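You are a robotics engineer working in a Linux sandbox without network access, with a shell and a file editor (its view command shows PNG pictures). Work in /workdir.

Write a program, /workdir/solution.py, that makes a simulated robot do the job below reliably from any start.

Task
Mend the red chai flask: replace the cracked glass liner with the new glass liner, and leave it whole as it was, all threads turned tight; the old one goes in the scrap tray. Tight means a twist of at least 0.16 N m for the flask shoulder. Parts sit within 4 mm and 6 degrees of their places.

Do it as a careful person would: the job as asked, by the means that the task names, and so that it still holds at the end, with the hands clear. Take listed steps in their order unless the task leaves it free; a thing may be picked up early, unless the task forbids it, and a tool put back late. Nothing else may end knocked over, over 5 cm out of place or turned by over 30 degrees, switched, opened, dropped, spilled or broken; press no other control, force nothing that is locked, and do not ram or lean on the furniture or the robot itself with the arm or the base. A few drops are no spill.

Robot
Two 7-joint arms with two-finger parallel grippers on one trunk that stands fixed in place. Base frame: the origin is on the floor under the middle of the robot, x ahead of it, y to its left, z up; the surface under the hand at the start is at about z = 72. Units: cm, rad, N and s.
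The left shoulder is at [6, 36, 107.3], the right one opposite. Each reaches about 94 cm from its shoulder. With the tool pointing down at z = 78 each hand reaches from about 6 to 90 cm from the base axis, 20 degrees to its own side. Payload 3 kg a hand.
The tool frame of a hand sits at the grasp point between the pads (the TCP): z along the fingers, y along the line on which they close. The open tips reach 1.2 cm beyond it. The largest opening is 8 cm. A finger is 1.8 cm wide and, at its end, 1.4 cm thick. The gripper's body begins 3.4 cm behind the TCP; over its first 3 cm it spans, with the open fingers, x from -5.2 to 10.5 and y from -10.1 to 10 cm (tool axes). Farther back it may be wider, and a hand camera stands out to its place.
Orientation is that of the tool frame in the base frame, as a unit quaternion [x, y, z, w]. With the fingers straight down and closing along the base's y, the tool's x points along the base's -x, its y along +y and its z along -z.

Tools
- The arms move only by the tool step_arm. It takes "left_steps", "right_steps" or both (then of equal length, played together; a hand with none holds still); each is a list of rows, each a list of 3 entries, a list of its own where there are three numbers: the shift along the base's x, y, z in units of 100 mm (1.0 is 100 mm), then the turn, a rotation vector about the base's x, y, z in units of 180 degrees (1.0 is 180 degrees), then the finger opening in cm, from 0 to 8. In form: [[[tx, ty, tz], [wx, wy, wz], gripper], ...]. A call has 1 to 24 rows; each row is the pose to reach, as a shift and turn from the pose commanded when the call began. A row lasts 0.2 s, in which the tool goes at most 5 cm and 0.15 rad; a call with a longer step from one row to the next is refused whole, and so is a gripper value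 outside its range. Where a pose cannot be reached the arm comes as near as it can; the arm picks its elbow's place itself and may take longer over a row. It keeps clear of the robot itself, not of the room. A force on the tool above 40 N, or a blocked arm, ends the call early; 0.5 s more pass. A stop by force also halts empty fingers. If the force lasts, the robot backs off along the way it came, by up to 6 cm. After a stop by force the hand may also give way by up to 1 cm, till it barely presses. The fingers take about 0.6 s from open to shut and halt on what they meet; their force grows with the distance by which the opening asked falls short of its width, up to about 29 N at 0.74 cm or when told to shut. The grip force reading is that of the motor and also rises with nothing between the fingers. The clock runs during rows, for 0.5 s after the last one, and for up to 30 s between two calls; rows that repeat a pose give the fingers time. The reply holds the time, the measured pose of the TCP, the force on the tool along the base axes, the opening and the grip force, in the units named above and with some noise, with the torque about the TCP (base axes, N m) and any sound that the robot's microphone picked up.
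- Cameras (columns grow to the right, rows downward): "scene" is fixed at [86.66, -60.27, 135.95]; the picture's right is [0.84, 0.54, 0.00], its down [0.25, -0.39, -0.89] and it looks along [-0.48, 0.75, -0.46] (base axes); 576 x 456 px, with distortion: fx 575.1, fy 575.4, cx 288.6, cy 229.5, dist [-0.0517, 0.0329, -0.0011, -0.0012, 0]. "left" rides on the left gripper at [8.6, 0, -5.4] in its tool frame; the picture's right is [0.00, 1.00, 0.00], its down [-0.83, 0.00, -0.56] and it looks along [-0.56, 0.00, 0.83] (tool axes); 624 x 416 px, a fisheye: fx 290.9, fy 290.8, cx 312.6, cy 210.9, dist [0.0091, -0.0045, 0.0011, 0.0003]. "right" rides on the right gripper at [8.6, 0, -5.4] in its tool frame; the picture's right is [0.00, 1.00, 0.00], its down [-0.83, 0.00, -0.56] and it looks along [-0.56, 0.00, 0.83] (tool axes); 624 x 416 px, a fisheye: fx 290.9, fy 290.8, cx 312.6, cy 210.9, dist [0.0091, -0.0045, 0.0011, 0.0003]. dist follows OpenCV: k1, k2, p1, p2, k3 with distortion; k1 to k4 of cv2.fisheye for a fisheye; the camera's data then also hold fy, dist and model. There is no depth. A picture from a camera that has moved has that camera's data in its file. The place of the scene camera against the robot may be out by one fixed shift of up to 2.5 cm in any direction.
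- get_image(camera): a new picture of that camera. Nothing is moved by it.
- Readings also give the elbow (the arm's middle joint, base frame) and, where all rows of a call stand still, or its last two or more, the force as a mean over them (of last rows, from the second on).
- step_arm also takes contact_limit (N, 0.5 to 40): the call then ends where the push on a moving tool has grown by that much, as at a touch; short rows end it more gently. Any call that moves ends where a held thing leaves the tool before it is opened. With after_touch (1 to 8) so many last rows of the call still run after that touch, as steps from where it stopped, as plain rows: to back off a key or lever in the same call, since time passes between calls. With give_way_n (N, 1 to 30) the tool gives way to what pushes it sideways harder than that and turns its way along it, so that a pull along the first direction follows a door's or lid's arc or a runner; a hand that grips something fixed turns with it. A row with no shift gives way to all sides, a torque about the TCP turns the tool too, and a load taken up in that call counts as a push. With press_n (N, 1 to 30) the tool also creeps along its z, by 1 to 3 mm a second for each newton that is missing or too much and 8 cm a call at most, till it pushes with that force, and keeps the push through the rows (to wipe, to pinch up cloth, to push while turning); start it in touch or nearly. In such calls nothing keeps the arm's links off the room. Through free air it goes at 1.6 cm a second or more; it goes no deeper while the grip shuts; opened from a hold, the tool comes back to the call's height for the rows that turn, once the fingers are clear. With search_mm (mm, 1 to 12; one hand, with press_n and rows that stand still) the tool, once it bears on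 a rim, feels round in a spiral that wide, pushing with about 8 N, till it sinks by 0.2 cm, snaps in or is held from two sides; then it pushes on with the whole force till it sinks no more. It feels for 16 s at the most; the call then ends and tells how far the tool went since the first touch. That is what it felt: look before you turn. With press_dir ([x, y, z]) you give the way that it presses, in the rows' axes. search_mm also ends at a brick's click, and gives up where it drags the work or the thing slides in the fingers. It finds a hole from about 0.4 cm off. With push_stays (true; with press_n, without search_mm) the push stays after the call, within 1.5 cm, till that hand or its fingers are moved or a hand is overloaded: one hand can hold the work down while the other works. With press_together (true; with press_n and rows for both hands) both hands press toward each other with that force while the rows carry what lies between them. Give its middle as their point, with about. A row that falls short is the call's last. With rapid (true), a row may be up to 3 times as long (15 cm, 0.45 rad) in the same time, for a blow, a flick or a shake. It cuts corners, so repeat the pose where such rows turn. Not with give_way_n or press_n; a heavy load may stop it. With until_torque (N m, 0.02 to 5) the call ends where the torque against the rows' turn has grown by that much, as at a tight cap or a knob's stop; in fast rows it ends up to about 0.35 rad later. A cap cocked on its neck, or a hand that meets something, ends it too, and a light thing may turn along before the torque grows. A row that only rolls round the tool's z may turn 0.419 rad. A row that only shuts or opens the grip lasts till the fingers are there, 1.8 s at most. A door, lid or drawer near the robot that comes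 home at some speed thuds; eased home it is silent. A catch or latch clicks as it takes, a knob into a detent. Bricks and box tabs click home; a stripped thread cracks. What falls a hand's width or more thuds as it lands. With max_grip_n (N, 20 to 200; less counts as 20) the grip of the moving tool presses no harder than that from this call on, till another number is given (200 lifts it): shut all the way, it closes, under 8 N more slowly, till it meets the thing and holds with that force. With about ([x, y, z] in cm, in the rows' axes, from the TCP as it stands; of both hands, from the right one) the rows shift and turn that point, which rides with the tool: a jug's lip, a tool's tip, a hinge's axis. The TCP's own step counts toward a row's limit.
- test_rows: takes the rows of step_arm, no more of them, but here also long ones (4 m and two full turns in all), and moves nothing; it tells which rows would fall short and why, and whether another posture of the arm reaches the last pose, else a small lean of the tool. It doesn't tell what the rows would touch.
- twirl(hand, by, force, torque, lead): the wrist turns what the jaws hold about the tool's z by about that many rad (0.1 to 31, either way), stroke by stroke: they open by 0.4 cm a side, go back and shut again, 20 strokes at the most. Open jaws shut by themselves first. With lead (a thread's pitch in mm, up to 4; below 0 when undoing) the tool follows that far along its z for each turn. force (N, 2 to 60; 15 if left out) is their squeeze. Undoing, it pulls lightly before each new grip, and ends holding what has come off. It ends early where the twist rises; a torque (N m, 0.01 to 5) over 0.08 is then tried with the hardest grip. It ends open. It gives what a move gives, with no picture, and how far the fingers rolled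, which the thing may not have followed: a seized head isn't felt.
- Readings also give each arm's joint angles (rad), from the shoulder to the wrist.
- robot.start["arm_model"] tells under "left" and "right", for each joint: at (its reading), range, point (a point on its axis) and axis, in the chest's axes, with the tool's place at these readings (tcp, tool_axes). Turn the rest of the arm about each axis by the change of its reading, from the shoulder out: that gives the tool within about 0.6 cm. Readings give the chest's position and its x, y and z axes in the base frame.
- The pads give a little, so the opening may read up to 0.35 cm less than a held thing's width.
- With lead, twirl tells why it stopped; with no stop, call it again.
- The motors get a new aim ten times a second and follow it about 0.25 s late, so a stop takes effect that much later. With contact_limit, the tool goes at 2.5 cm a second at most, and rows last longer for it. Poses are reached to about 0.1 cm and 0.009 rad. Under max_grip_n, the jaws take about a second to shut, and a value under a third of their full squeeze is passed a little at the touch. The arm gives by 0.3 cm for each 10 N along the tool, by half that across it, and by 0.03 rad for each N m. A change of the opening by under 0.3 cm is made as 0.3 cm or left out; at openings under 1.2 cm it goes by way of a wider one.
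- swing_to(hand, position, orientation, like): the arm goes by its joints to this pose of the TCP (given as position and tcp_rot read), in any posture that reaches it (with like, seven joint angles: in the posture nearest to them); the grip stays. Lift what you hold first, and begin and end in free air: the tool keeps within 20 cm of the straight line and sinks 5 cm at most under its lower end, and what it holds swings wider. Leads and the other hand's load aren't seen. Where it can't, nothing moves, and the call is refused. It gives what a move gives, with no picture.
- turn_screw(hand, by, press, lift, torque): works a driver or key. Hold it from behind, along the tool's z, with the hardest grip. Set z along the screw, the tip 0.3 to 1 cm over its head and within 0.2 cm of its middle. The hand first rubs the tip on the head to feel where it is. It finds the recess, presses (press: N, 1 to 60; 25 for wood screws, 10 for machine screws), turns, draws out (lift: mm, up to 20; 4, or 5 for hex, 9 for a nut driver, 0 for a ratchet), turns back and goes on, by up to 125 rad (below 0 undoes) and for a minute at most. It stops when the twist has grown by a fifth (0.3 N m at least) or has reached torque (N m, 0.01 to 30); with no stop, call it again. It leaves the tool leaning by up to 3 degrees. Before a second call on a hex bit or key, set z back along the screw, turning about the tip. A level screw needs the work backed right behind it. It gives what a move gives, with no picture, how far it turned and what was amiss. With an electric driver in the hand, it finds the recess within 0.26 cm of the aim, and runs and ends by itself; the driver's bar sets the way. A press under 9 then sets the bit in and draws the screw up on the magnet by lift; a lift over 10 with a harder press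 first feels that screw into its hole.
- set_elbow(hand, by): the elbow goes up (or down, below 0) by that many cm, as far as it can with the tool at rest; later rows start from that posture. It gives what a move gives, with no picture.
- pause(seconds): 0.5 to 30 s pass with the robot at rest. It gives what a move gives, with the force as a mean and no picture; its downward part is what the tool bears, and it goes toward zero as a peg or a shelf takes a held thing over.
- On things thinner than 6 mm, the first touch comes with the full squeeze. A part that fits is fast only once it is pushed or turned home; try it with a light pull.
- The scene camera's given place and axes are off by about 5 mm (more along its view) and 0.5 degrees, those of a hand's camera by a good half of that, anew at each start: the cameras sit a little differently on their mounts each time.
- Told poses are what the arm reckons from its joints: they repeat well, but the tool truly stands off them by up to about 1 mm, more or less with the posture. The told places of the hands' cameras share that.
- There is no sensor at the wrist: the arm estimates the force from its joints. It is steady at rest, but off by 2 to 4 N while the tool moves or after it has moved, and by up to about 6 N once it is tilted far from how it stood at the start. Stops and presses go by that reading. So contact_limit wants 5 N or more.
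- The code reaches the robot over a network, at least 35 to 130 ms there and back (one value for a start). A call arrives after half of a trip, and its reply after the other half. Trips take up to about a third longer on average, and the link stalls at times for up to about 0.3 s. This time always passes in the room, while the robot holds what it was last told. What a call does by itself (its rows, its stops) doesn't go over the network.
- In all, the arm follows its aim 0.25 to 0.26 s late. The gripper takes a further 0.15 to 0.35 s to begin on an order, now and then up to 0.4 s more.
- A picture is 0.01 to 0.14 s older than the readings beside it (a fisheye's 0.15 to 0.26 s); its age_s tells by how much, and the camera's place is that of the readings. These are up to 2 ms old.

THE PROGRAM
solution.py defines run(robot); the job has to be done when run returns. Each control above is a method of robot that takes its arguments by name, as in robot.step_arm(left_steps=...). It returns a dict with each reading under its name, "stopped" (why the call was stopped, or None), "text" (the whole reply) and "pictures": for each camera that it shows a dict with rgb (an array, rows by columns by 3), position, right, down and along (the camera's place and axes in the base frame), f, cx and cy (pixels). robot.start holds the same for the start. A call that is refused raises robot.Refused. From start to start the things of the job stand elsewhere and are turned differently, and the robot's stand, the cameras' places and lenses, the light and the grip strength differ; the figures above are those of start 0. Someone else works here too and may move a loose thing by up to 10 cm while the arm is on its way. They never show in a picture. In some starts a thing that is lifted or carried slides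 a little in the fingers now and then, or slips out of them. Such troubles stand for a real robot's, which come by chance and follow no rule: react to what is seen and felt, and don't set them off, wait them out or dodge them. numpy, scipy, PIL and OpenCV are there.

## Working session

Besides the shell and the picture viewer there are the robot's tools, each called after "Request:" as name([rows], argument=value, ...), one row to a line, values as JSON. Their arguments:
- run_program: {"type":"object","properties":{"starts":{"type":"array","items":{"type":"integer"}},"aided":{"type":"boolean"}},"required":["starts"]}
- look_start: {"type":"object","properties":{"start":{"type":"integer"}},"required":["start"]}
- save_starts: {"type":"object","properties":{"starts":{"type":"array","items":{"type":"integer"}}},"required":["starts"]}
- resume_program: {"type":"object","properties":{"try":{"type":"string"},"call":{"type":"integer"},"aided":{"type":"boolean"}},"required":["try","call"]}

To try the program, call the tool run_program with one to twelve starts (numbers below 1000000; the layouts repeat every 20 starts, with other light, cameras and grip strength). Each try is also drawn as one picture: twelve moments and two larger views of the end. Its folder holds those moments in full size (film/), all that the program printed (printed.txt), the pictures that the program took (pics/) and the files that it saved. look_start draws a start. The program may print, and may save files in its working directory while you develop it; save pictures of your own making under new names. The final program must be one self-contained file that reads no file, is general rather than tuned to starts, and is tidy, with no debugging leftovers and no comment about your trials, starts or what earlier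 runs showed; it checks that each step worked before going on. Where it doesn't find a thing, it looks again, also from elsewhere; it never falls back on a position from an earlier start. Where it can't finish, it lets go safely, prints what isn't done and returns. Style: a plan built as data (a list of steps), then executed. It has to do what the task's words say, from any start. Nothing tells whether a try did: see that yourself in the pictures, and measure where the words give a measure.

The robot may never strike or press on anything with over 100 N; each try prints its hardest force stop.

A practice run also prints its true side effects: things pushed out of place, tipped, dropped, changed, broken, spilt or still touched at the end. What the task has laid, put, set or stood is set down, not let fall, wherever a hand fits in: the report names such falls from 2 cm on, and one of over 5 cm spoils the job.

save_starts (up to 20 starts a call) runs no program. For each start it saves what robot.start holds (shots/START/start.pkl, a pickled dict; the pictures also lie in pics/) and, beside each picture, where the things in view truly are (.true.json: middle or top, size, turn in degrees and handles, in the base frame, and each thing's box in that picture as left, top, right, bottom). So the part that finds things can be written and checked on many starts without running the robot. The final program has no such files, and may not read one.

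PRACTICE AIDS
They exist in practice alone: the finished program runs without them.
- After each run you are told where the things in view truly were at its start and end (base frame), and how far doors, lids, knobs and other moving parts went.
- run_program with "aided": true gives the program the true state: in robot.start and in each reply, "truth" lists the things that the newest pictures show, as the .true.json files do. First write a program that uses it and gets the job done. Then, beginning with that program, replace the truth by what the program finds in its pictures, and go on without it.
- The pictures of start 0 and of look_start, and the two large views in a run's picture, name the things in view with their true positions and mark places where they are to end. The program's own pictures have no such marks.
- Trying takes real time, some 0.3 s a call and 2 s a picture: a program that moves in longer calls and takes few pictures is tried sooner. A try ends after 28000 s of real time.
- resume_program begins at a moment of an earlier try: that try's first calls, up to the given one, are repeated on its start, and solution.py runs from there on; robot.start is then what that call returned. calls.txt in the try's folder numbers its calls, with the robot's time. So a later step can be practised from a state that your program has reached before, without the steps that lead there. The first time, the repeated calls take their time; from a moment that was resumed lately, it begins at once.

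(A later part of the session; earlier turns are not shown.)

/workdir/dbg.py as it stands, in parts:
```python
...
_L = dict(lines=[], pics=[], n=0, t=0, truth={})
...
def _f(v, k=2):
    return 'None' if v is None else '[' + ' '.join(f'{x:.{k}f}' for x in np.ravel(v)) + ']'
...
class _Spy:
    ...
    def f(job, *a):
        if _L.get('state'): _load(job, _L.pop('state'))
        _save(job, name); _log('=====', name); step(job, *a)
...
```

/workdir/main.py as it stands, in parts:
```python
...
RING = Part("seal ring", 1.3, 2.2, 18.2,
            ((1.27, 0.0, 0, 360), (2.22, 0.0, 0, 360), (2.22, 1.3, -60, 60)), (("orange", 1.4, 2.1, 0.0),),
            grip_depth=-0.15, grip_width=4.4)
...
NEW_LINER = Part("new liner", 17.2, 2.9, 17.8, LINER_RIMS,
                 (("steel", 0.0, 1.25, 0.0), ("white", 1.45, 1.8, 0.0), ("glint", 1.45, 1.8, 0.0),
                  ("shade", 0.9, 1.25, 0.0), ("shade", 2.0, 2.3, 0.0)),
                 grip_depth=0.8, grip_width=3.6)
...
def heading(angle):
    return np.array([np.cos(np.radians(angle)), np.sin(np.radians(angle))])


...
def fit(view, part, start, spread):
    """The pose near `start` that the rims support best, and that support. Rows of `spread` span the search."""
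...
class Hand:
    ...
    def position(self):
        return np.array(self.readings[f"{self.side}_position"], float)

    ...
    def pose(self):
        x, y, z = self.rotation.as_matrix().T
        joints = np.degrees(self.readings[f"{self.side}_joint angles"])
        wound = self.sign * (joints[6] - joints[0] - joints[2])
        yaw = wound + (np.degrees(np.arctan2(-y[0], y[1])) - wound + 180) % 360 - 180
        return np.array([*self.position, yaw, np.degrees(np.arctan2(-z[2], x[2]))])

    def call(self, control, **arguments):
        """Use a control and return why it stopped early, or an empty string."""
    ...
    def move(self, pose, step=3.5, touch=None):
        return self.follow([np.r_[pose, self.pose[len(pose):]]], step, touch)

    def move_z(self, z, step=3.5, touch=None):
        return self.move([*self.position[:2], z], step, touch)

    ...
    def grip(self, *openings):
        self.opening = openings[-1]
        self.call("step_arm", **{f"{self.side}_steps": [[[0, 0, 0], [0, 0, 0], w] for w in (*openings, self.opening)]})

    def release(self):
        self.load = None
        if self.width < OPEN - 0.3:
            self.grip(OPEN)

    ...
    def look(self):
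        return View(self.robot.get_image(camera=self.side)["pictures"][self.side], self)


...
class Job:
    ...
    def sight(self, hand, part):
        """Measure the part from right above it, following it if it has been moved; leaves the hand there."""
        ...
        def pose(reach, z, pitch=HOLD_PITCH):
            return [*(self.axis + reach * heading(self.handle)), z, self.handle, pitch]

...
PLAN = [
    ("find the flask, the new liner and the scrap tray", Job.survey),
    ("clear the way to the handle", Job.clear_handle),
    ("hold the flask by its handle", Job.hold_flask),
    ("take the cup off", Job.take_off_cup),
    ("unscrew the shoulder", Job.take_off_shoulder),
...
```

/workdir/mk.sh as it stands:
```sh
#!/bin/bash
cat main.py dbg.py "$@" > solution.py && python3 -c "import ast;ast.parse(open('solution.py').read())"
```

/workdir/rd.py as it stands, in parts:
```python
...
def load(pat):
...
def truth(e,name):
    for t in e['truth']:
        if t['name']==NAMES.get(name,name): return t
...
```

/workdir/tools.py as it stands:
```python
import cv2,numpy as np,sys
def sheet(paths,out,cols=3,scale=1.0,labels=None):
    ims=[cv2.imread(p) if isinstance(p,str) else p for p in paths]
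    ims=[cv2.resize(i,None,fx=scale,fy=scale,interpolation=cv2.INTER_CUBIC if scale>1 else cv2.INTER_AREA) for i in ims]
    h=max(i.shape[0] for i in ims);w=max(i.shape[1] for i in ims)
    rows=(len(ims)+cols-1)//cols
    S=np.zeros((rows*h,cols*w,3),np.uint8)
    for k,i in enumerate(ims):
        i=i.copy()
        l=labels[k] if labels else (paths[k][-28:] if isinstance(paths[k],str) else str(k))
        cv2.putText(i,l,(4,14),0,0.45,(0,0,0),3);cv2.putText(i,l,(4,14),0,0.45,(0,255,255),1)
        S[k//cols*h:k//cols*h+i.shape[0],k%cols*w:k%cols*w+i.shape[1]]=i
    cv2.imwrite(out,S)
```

```bash
cd /workdir && cat > tmp/x1.py <<'E'
_RESUME=('/workdir/runs/020_start34', 170, 'own')
def tr(hand,tag):
    hand.look()
    t=[x for x in _L['now'] if x['name']=='seal ring']
    print(tag,_f(hand.position),hand.width,hand.readings['left_grip_force'],t and (t[0]['centre'],t[0]['tilt']))
def exp(job):
    hand=job.left
    for k,(dx,dy,w) in enumerate([(0,0,1.9),(0.25,0,1.9),(0,0.25,1.9),(0,-0.25,1.9)]):
        hand.release()
        place=job.sight(hand,RING); yaw=hand.pose[3]
        hand.grip(w)
        xy=place[:2]+(w/2+0.7+dy)*heading(yaw+90)+dx*heading(yaw)
        hand.move([*xy,place[2]+2.0],step=1.5)
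        tr(hand,'above')
        ok=hand.move([*xy,place[2]+0.4],step=0.1,touch=6)
        tr(hand,f'down {dx} {dy} {ok} rel {_f(hand.position-np.r_[xy,place[2]])}')
        if ok:
            hand.grip(0); tr(hand,'shut')
            z=hand.position[2]
            hand.move_z(z+2,step=0.5); tr(hand,'up')
            hand.move_z(z-0.3,step=0.12,touch=6); 
            hand.grip(w); tr(hand,'open')
        hand.move_z(place[2]+4,step=0.5)
PLAN[:]=[('exp',exp)]
E
./mk.sh tmp/x1.py
```

```text
(no output)
```

Request:
resume_program(try="020_start34", call=170, aided=true)

```text
start 34: the program ran to its end; ended at 490 s after 60 calls; force stops 0; side effects: cf casing is still touched; picture: runs/023_start34/film.png
truly, at the start (base frame, cm): new glass liner middle [59.2, -19.6, 80.6], turned -51.0 degrees; flask shoulder middle [54.5, 3.0, 88.3], turned -90.0 degrees; red flask cup middle [54.5, 3.0, 91.8], turned -90.0 degrees; scrap top [56.5, 19.2, 72.4], turned -80.0 degrees; scrap tray middle [56.5, 19.2, 73.7], turned -80.0 degrees; flask casing middle [54.5, 1.0, 79.0], turned -90.0 degrees
truly, at the end (base frame, cm): new glass liner middle [54.4, 2.9, 81.2], turned -50.0 degrees; seal ring middle [41.5, 5.8, 78.6], turned -97.0 degrees; flask stopper middle [80.5, 21.5, 79.6], turned 118.0 degrees; flask shoulder middle [80.5, 21.5, 75.7], turned 118.0 degrees; red flask cup middle [41.6, 6.4, 74.9], turned -92.0 degrees; cracked glass liner middle [56.2, 19.0, 81.0], turned -90.0 degrees; scrap top [56.5, 19.2, 72.4], turned -80.0 degrees; flask casing middle [54.4, 0.9, 79.0], turned -91.0 degrees; scrap tray middle [56.5, 19.2, 73.7], turned -80.0 degrees; ladle middle [81.0, 5.0, 76.4], turned 180.0 degrees; serving spoon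 middle [81.0, -5.0, 73.1], turned 180.0 degrees; kitchen scale middle [77.5, -20.5, 72.9], turned -90.0 degrees
truly, parts that move: kitchen scale tare button slides from 0 (shut) to 2 (open) mm: -0 at the start, -0 to -0 on the way, -0 at the end; left table drawer slides from 0 (shut) to 320 (open) mm: 0 at the start, 0 to 0 on the way, 0 at the end
above [41.38 8.17 81.18] 1.92 0.0 ([41.5, 6.5, 78.6], 0)
down 0 0 True rel [-0.04 -0.05 0.46] [41.35 8.05 79.66] 1.92 0.1 ([41.5, 6.5, 78.6], 0)
shut [41.35 8.05 79.68] 1.05 39.4 ([41.4, 6.4, 78.6], 0)
up [41.34 8.07 81.66] 1.05 39.0 ([41.4, 6.4, 80.6], 1)
open [41.35 8.03 79.67] 1.95 0.1 ([41.4, 6.2, 78.6], 0)
above [41.46 7.86 81.14] 1.92 0.0 ([41.4, 6.2, 78.6], 0)
down 0.25 0 True rel [0.09 -0.02 0.36] [41.57 7.84 79.56] 1.92 0.1 ([41.4, 6.2, 78.6], 0)
shut [41.57 7.84 79.57] 1.05 39.0 ([41.6, 6.1, 78.6], 1)
up [41.50 7.89 81.60] 1.05 39.1 ([41.5, 6.2, 80.6], 0)
open [41.58 7.85 79.57] 1.95 0.1 ([41.6, 6.0, 78.6], 0)
above [42.43 7.72 81.21] 1.89 0.1 ([41.6, 6.0, 78.6], 0)
down 0 0.25 False rel [-0.06 0.00 1.09] [42.35 7.71 80.29] 1.89 0.0 ([41.7, 6.0, 78.4], 0)
above [42.26 7.31 81.14] 1.89 0.0 ([41.7, 6.0, 78.6], 0)
down 0 -0.25 True rel [-0.01 0.02 0.42] [42.24 7.28 79.62] 1.89 0.1 ([41.7, 6.0, 78.6], 0)
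shut [42.30 7.19 79.64] 1.05 38.8 ([41.6, 5.8, 78.6], 0)
up [42.19 7.21 81.64] 1.05 39.3 ([41.5, 5.8, 80.6], 1)
open [42.27 7.23 79.67] 1.86 0.0 ([41.5, 5.8, 78.6], 0)
The flask is mended.
```

```bash
cd /workdir && cat > tmp/x1.py <<'E'
_RESUME=('/workdir/runs/020_start34', 170, 'own')
def tr(hand,tag):
    v=hand.look()
    t=[x for x in _L['now'] if x['name']=='seal ring']
    n=[x for x in _L['now'] if x['name']=='new glass liner']
    print(tag,_f(hand.position),hand.width,hand.readings['left_grip_force'],t and (t[0]['centre'],t[0]['tilt']),n and n[0]['centre'][:2])
    return v
def exp(job):
    hand=job.left
    neck=job.sight(hand,NEW_LINER)
    place=job.sight(hand,RING); yaw=hand.pose[3]
    w=1.9
    hand.grip(w)
    xy=place[:2]+1.6*heading(yaw+90)
    hand.move([*xy,place[2]+2.0],step=1.5)
    ok=hand.move([*xy,place[2]+0.65],step=0.1,touch=6)
    hand.grip(0); tr(hand,'shut')
    h=hand.position[2]-place[2]
    hand.move_z(93,step=1)
    yaw=job.handle+90
    for dx,dy in [(0,0),(0.15,0),(-0.3,0),(0,0.3),(0,-0.3),(0,0)]:
        xy=neck[:2]+(1.7+dy)*heading(yaw+90)+dx*heading(yaw)
        hand.move([*xy,92.8,yaw],step=1.5)
        v=tr(hand,'above')
        e=hand.position-np.r_[1.7*heading(yaw+90),h]
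        pose,s=fit(v,RING,e,np.diag([0.2,0.2,0.3,0.03,0.03])); print('   fit',_f(pose-np.r_[e,0,0]),round(s,2))
        ok=hand.move([*xy,90.2+h-0.4],step=0.1,touch=6)
        tr(hand,f'down {dx} {dy} {ok} over {hand.position[2]-h-90.2:.2f}')
        if hand.position[2]-h-90.2>0.35:
            st=hand.call('step_arm',left_steps=[[[0,0,0],[0,0,0],0]]*3,press_n=8,search_mm=4)
            print('   ',st[:200]); tr(hand,f'search over {hand.position[2]-h-90.2:.2f}')
        if (dx,dy)==(0,0) and _L['n']>215: break
        hand.move_z(92.8,step=0.3)
    hand.grip(w); tr(hand,'open')
    hand.move_z(93,step=0.3)
    hand.move([*neck[:2],98.5]); tr(hand,'end')
PLAN[:]=[('exp',exp)]
E
./mk.sh tmp/x1.py
```

```text
(no output)
```

Request:
resume_program(try="020_start34", call=170, aided=true)

```text
start 34: the program ran to its end; ended at 522 s after 53 calls; force stops 0; side effects: cf seal is still touched; cf casing is still touched; picture: runs/024_start34/film.png
truly, at the start (base frame, cm): new glass liner middle [59.2, -19.6, 80.6], turned -51.0 degrees; flask shoulder middle [54.5, 3.0, 88.3], turned -90.0 degrees; red flask cup middle [54.5, 3.0, 91.8], turned -90.0 degrees; scrap top [56.5, 19.2, 72.4], turned -80.0 degrees; scrap tray middle [56.5, 19.2, 73.7], turned -80.0 degrees; flask casing middle [54.5, 1.0, 79.0], turned -90.0 degrees
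truly, at the end (base frame, cm): new glass liner middle [54.1, 3.1, 81.2], turned -24.0 degrees; seal ring middle [54.5, 0.8, 97.4], turned -93.0 degrees; flask stopper middle [80.5, 21.5, 79.6], turned 118.0 degrees; flask shoulder middle [80.5, 21.5, 75.7], turned 118.0 degrees; red flask cup middle [41.6, 6.5, 74.9], turned -91.0 degrees; cracked glass liner middle [56.2, 19.0, 81.0], turned -90.0 degrees; flask casing middle [54.2, 0.9, 79.0], turned -89.0 degrees; ladle middle [81.0, 5.0, 76.4], turned 180.0 degrees; serving spoon middle [81.0, -5.0, 73.1], turned 180.0 degrees; scrap tray middle [56.5, 19.2, 73.7], turned -80.0 degrees; kitchen scale tare button middle [68.9, -26.0, 73.9], slid to -0.0 (shut 0.0, open 0.2); kitchen scale middle [77.5, -20.5, 72.9], turned -90.0 degrees; groundnut bowl middle [72.5, -40.0, 75.4], turned 180.0 degrees; pestle middle [92.5, -22.0, 73.9], turned -85.0 degrees
truly, parts that move: kitchen scale tare button slides from 0 (shut) to 2 (open) mm: -0 at the start, -0 to -0 on the way, -0 at the end; left table drawer slides from 0 (shut) to 320 (open) mm: 0 at the start, 0 to 0 on the way, 0 at the end
shut [41.42 8.05 79.88] 0.99 39.0 ([41.5, 6.4, 78.6], 0) [54.5, 2.9]
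above [54.46 4.62 92.75] 0.99 39.0 ([54.5, 2.9, 91.5], 1) [54.5, 2.9]
   fit [-0.15 -0.04 0.27 -0.01 0.01] 0.51
down 0 0 False over 0.11 [54.49 4.56 90.99] 0.99 38.8 ([54.5, 2.9, 89.8], 1) [54.5, 2.9]
above [54.60 4.57 92.72] 0.99 38.7 ([54.6, 2.9, 91.5], 1) [54.5, 2.9]
   fit [-0.12 -0.04 0.24 -0.01 0.01] 0.48
down 0.15 0 False over 0.11 [54.61 4.53 90.99] 0.99 39.4 ([54.6, 2.8, 89.8], 1) [54.5, 2.9]
above [54.19 4.57 92.89] 0.99 39.4 ([54.2, 2.9, 91.7], 1) [54.5, 3.0]
   fit [-0.17 -0.06 0.24 -0.01 0.01] 0.49
down -0.3 0 False over 0.79 [54.21 4.58 91.67] 0.99 38.8 ([54.2, 2.9, 90.5], 1) [54.5, 3.0]
    
search over 0.11 [54.25 4.52 90.99] 0.99 39.0 ([54.3, 2.8, 89.8], 1) [54.3, 2.8]
above [54.46 4.92 92.71] 0.99 39.0 ([54.5, 3.2, 91.5], 1) [54.3, 2.7]
   fit [-0.20 -0.03 0.31 0.00 0.02] 0.51
down 0 0.3 False over 0.76 [54.44 4.82 91.64] 0.99 39.1 ([54.5, 3.1, 90.4], 1) [54.4, 2.8]
    stopped in row 3 (left hand): it sank and bears again, or is held from two sides; the commanded pose is now the measured one
search over 0.10 [54.24 4.61 90.98] 0.99 38.5 ([54.2, 2.9, 89.8], 4) [54.3, 2.8]
above [54.49 4.28 92.80] 0.99 38.9 ([54.5, 2.6, 91.6], 4) [54.3, 2.8]
   fit [-0.07 -0.03 0.26 0.00 0.06] 0.54
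down 0 -0.3 False over 0.84 [54.49 4.32 91.72] 0.99 39.0 ([54.5, 2.6, 90.6], 4) [54.3, 2.8]
    
search over 0.90 [54.54 4.28 91.78] 0.99 38.9 ([54.6, 2.6, 90.6], 3) [54.1, 2.9]
above [54.45 4.53 92.70] 0.99 39.5 ([54.5, 2.8, 91.5], 3) [54.1, 2.9]
   fit [-0.12 -0.04 0.29 0.00 0.05] 0.52
down 0 0 False over 0.82 [54.47 4.54 91.70] 0.99 39.2 ([54.5, 2.9, 90.5], 3) [54.1, 2.9]
    stopped in row 3 (left hand): it sank and bears again, or is held from two sides; the commanded pose is now the measured one
search over 0.12 [54.17 4.40 91.00] 0.99 39.8 ([54.2, 2.7, 89.8], 3) [54.1, 2.8]
open [54.20 4.45 91.09] 1.86 0.1 ([54.2, 2.4, 89.8], 1) [54.1, 2.7]
end [54.47 2.94 98.57] 1.89 0.1 ([54.5, 0.8, 97.4], 0) [54.1, 3.1]
The flask is mended.
```

```bash
cd /workdir && cat > t12.py <<'E'
import glob,cv2,sys
from tools import sheet
F=sorted(glob.glob('runs/024*/pics/*left.png'),key=lambda f:int(f.split('/')[-1].split('_')[0]))
F=[F[i] for i in (-19,-18,-17,-3,-2,-1)]
sheet([cv2.imread(f)[200:400,190:440] for f in F],'tmp/a.png',3,2.0,[f[-14:] for f in F])
E
python3 t12.py
```

```text
(no output)
```

View /workdir/tmp/a.png

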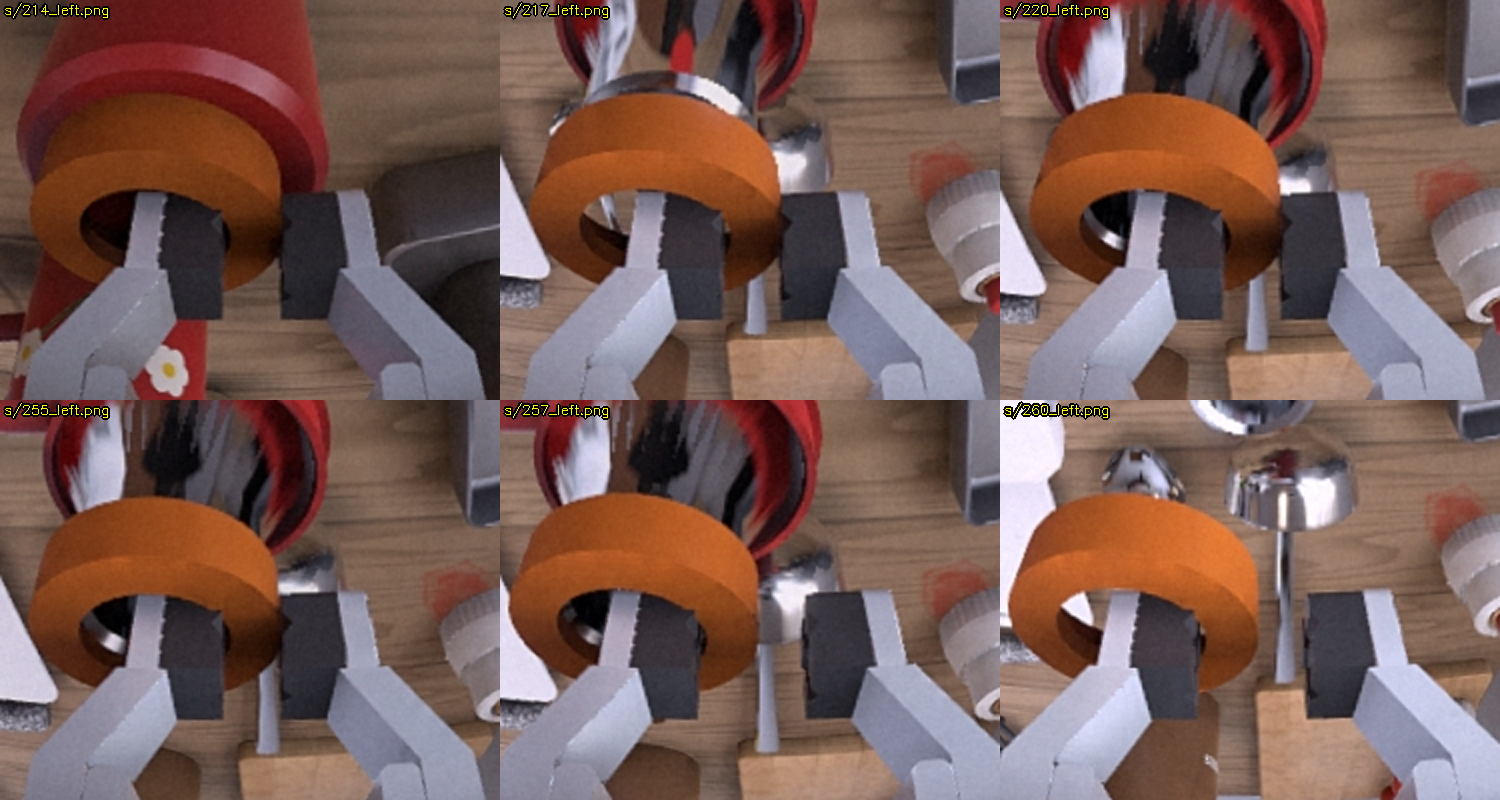

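```bash
cd /workdir && cat > t13.py <<'E'
import glob,json,pickle,sys,numpy as np
for d in sorted(glob.glob('runs/'+sys.argv[1]+'*')):
    s=int(d.split('start')[1]);T={}
    for f in glob.glob(f'shots/{s%20}/pics/*.true.json'):
        for t in json.load(open(f))['things']:
            if 'centre' in t: T[t['name']]=np.array(t['centre'])
    try: P=pickle.load(open(d+'/pics.pkl','rb'))
    except: continue
    seen=set()
    for e in P:
        for t in e['truth']:
            n=t['name']
            if 'centre' not in t: continue
            c=np.array(t['centre'])
            if n in T and np.linalg.norm(c-T[n])>1.0 and (n not in seen or not any(k in n for k in('liner','cup','shoulder','ring','stopper'))): print(d,e['n'],n,T[n],c)
            T[n]=c;seen.add(n)
E
python3 t13.py 022 | head -20; python3 t13.py 014 | head; cat > t14.py <<'E'
from rd import *
from tools import sheet
a=[e for e in load('022_start41') if e['n'] in (229,232)]+[e for e in load('022_start35') if e['n'] in (49,54,56)]
sheet([e['file'] for e in a],'tmp/a.png',3,0.75)
for e in a: print(e['n'],e['pos'],truth(e,'cup'))
E
python3 t14.py
```

```text
runs/022_start41 232 flask casing [49.5  0.9 79. ] [47.5  0.1 79.2]
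229 [64.04, 21.51, 75.45] {'name': 'red flask cup', 'centre': [64.0, 21.5, 75.0], 'size': [6.2, 6.2, 5.9], 'yaw': -89.0, 'tilt': 0, 'foot_top_z': [72.0, 77.9]}
232 [49.47, 3.0, 98.64] {'name': 'red flask cup', 'centre': [49.2, 3.0, 95.3], 'size': [6.2, 6.2, 5.9], 'yaw': -88.0, 'tilt': 6, 'foot_top_z': [92.0, 98.6]}
49 [74.49, 32.0, 98.41] {'name': 'red flask cup', 'centre': [74.6, 32.0, 97.8], 'size': [6.2, 6.2, 5.9], 'yaw': -88.0, 'tilt': 1, 'foot_top_z': [94.8, 100.8]}
54 [74.49, 32.05, 98.55] None
56 [74.53, 31.93, 86.23] None
```

View /workdir/tmp/a.png

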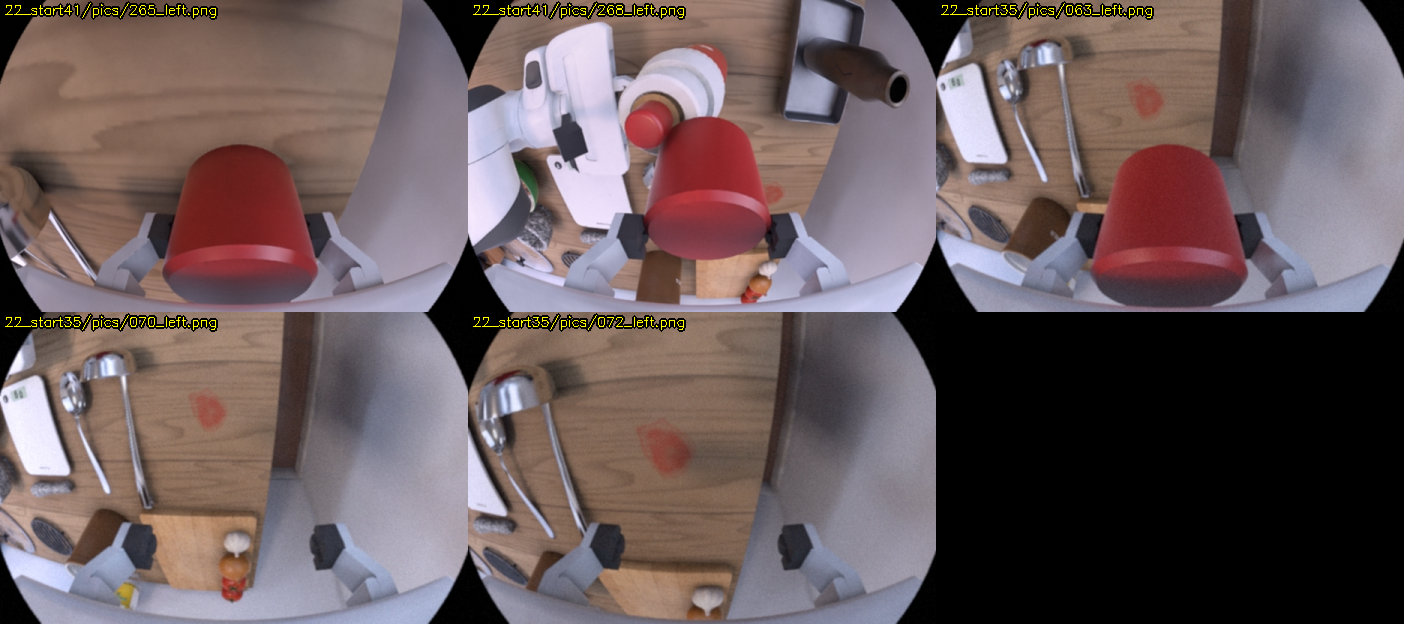

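```bash
cd /workdir && ls runs/022_start35/film; sed -n 48,56p runs/022_start35/calls.txt; grep -n "left the tool" runs/009*/printed.txt | cut -c1-250; grep -B6 -A8 "left the tool" runs/009*/printed.txt | cut -c1-150 | grep -v "   T " | head -20
```

```text
00_0s.png
01_12s.png
02_19s.png
03_35s.png
04_50s.png
05_64s.png
06_78s.png
07_90s.png
08_102s.png
09_114s.png
10_122s.png
11_132s.png
48 102.3 s step_arm
49 102.4 s get_image
50 107.8 s step_arm
51 110.3 s step_arm
52 112.1 s step_arm
53 113.9 s step_arm
54 114.0 s get_image
55 115.6 s step_arm
56 115.7 s get_image
195:STOPPED stopped in row 4 (left hand): the held thing left the tool; the commanded pose is now the measured one time_s: 161.0
215:stopped in row 4 (left hand): the held thing left the tool; the commanded pose is now the measured one
STOPPED stopped in row 4 (left hand): the held thing left the tool; the commanded pose is now the measured one time_s: 161.0
left_position: [54.48, 13.04, 95.49]
left_tcp_rot: [0.708, 0.707, -0.001, 0.001]
left_ft_force: [-0.7, 1.3, 0.3]
left_wrist_torque: [-0.13, -0.14, 0.03]
left_gripper_width: 1.86
left_grip_force: 0.1
left_joint angles: [0.267, 0.12, 0.176, 2.243, -0.028, 0.778, -1.11]
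left_elbow: [17.1, 31.51, 137.68]
--
right_grip_force: 29.0
right_joint angles: [0.344, 0.813, 0.14, 1.936, 1.887, 1.15, 0.349]
right_elbow: [32.49, -25.3, 123.07]
left joints allow a turn about the tool's z of: [2.443, -3.142]
chest position: [0.01, -0.01, 107.3]
chest axes: [[1.0, 0.0, 0.0], [0.0, 1.0, 0.0], [0.0, 0.0, 1.0]]
stopped in row 4 (left hand): the held thing left the tool; the commanded pose is now the measured one
go left [ 54.5  13.  104. ] -> [54.48 13.04 95.49] F [-0.7, 1.3, 0.3] T [-0.13, -0.14, 0.03] w 1.86 0.1 q [0.267, 0.12, 0.176, 2.243, -0.028, 0.778, -
```

View /workdir/runs/022_start35/film.png

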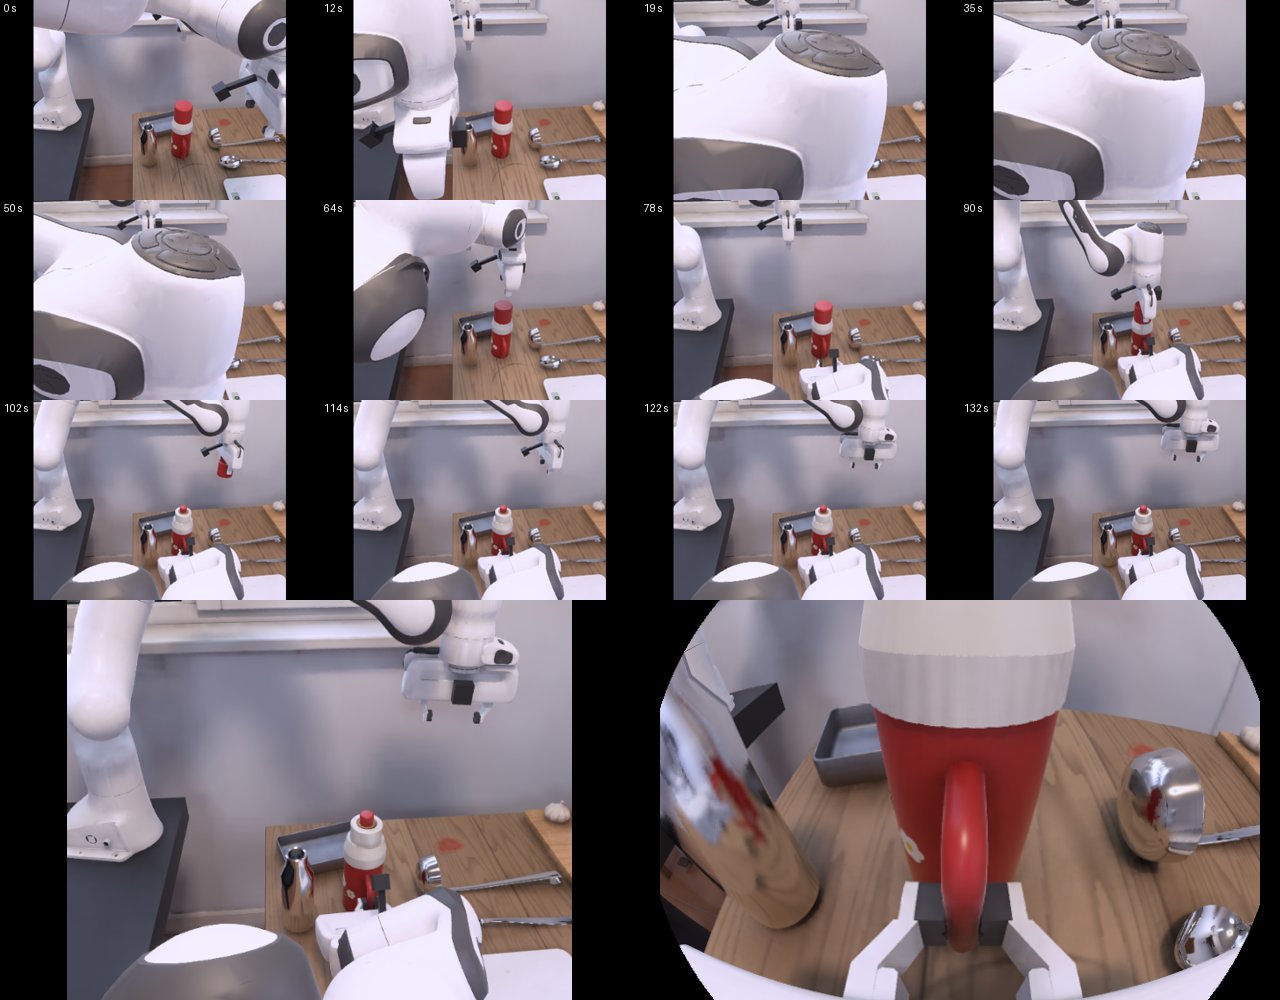

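```bash
cd /workdir && cat > solution.py <<'E'
def run(robot):
    for k in range(10):
        r=robot.get_image(camera='left' if k%2==0 else 'scene')
        print(r.get('time_s'),[(t['centre'],t['tilt']) for t in r.get('truth',[]) if 'cup' in t['name']])
E
```

```text
(no output)
```

Request:
resume_program(try="022_start35", call=51, aided=true)

```text
start 35: the program ran to its end; ended at 111 s after 10 calls; force stops 0; side effects: cf cup on the floor; cf casing is still touched; picture: runs/025_start35/film.png
truly, at the start (base frame, cm): new glass liner middle [42.3, 9.3, 80.6], turned 93.0 degrees; flask shoulder middle [54.5, 13.0, 88.3], turned -90.0 degrees; red flask cup middle [54.5, 13.0, 91.8], turned -90.0 degrees; scrap top [49.4, 27.6, 72.4], turned -76.0 degrees; kitchen scale tare button middle [68.9, -16.0, 73.9], slid to -0.0 (shut 0.0, open 0.2); kitchen scale middle [77.5, -10.5, 72.9], turned -90.0 degrees; scrap tray middle [49.4, 27.6, 73.7], turned -76.0 degrees; groundnut bowl middle [72.5, -30.0, 75.4], turned 180.0 degrees; flask casing middle [54.5, 11.0, 79.0], turned -90.0 degrees; serving spoon middle [81.0, 5.0, 73.1], turned 180.0 degrees
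truly, at the end (base frame, cm): new glass liner middle [42.3, 9.3, 80.6], turned 93.0 degrees; flask stopper middle [54.5, 13.0, 92.3], turned -89.0 degrees; flask shoulder middle [54.6, 13.0, 88.3], turned -89.0 degrees; scrap top [49.4, 27.6, 72.4], turned -76.0 degrees; flask casing middle [54.6, 11.0, 79.0], turned -89.0 degrees; ladle middle [81.0, 15.0, 76.4], turned 180.0 degrees; serving spoon middle [81.0, 5.0, 73.1], turned 180.0 degrees; scrap tray middle [49.4, 27.6, 73.7], turned -76.0 degrees; kitchen scale middle [77.5, -10.5, 72.9], turned -90.0 degrees; garlic bulb middle [104.0, 33.0, 76.8], turned -171.0 degrees; onion middle [112.0, 32.5, 78.1], turned 117.0 degrees; pestle middle [92.5, -12.0, 73.9], turned -85.0 degrees; utensil crock middle [105.0, 2.0, 80.0], turned 180.0 degrees; wooden board middle [116.0, 24.4, 73.1], turned 180.0 degrees
truly, parts that move: kitchen scale tare button slides from 0 (shut) to 2 (open) mm: -0 at the start, -0 to -0 on the way, -0 at the end
None [([62.4, 66.2, 9.2], 77)]
None [([56.7, 54.2, 17.2], 105)]
None [([51.0, 46.9, 15.2], 82)]
None [([49.3, 40.2, 7.0], 85)]
None [([50.8, 48.4, 5.5], 120)]
None [([50.8, 53.6, 6.9], 41)]
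None [([51.0, 56.7, 4.5], 12)]
None [([50.4, 57.6, 5.0], 25)]
None [([48.8, 58.0, 4.5], 54)]
None [([46.3, 57.9, 3.4], 88)]
```

```bash
cd /workdir && cat > tmp/x2.py <<'E'
_RESUME=('/workdir/runs/022_start35', 0, 'own')
def tr(hand,tag):
    v=hand.look()
    t=[x for x in _L['now'] if 'cup' in x['name']]
    print(tag,round(_L['t'],1),_f(hand.position),hand.width,hand.readings['left_grip_force'],t and (_f(np.array(t[0]['centre'])-hand.position),t[0]['tilt']))
def exp(job):
    hand=job.left
    hand.opening=6.0
    hand.move_z(86.69,step=0.52,touch=10); tr(hand,'a')
    for z in (83,81,79,77,76.2):
        ok=hand.move_z(z,step=0.5,touch=10); tr(hand,ok)
    for z in (78,80,78,76.2,78,80,78,76.2):
        ok=hand.move_z(z,step=0.5,touch=10); tr(hand,ok)
PLAN[:]=[('exp',exp)]
E
./mk.sh tmp/x2.py
```

```text
(no output)
```

Request:
resume_program(try="022_start35", call=49, aided=true)

```text
start 35: the program ran to its end; ended at 131 s after 28 calls; force stops 0; side effects: cf casing is still touched; picture: runs/026_start35/film.png
truly, at the start (base frame, cm): new glass liner middle [42.3, 9.3, 80.6], turned 93.0 degrees; flask shoulder middle [54.5, 13.0, 88.3], turned -90.0 degrees; red flask cup middle [54.5, 13.0, 91.8], turned -90.0 degrees; scrap top [49.4, 27.6, 72.4], turned -76.0 degrees; kitchen scale tare button middle [68.9, -16.0, 73.9], slid to -0.0 (shut 0.0, open 0.2); kitchen scale middle [77.5, -10.5, 72.9], turned -90.0 degrees; scrap tray middle [49.4, 27.6, 73.7], turned -76.0 degrees; groundnut bowl middle [72.5, -30.0, 75.4], turned 180.0 degrees; flask casing middle [54.5, 11.0, 79.0], turned -90.0 degrees; serving spoon middle [81.0, 5.0, 73.1], turned 180.0 degrees
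truly, at the end (base frame, cm): new glass liner middle [42.3, 9.3, 80.6], turned 93.0 degrees; flask stopper middle [54.5, 13.0, 92.3], turned -89.0 degrees; flask shoulder middle [54.6, 13.0, 88.3], turned -89.0 degrees; red flask cup middle [76.0, 17.4, 75.3], turned 95.0 degrees; scrap top [49.4, 27.6, 72.4], turned -76.0 degrees; flask casing middle [54.6, 11.0, 79.0], turned -89.0 degrees; ladle middle [81.0, 15.0, 76.4], turned 180.0 degrees; serving spoon middle [81.0, 5.0, 73.1], turned 180.0 degrees; scrap tray middle [49.4, 27.6, 73.7], turned -76.0 degrees; kitchen scale middle [77.5, -10.5, 72.9], turned -90.0 degrees; garlic bulb middle [104.0, 33.0, 76.8], turned -171.0 degrees; onion middle [112.0, 32.5, 78.1], turned 117.0 degrees; wooden board middle [116.0, 24.4, 73.1], turned 180.0 degrees; pestle middle [92.5, -12.0, 73.9], turned -85.0 degrees
truly, parts that move: kitchen scale tare button slides from 0 (shut) to 2 (open) mm: -0 at the start, -0 to -0 on the way, -0 at the end
a 107.8 [74.49 32.02 86.70] 6.21 20.5 ('[0.01 -0.02 -0.60]', 0)
False 110.6 [74.52 31.97 83.01] 6.0 0.1 ('[1.78 -14.27 -7.41]', 173)
True 112.5 [74.55 32.00 80.96] 6.0 0.0 ('[1.45 -14.60 -5.66]', 172)
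True 114.2 [74.54 31.92 79.08] 6.0 0.2 ('[1.46 -14.52 -3.78]', 172)
True 116.1 [74.53 31.96 76.94] 6.0 0.0 ('[1.47 -14.56 -1.64]', 172)
True 117.4 [74.53 31.97 76.19] 6.0 0.1 ('[1.47 -14.57 -0.89]', 172)
True 119.1 [74.56 31.92 78.06] 6.0 0.0 ('[1.44 -14.52 -2.76]', 172)
True 120.8 [74.53 31.96 79.94] 6.0 0.0 ('[1.47 -14.56 -4.64]', 172)
True 122.5 [74.55 32.00 78.04] 6.0 0.0 ('[1.45 -14.60 -2.74]', 172)
True 124.2 [74.52 31.90 76.18] 6.0 0.1 ('[1.48 -14.50 -0.88]', 172)
True 125.9 [74.55 31.96 78.01] 6.0 0.0 ('[1.45 -14.56 -2.71]', 172)
True 127.7 [74.51 31.94 79.99] 6.0 0.1 ('[1.49 -14.54 -4.69]', 172)
True 129.4 [74.53 31.98 77.97] 6.0 0.1 ('[1.47 -14.58 -2.67]', 172)
True 131.1 [74.49 31.93 76.27] 6.0 0.1 ('[1.51 -14.53 -0.97]', 172)
The flask is mended.
```

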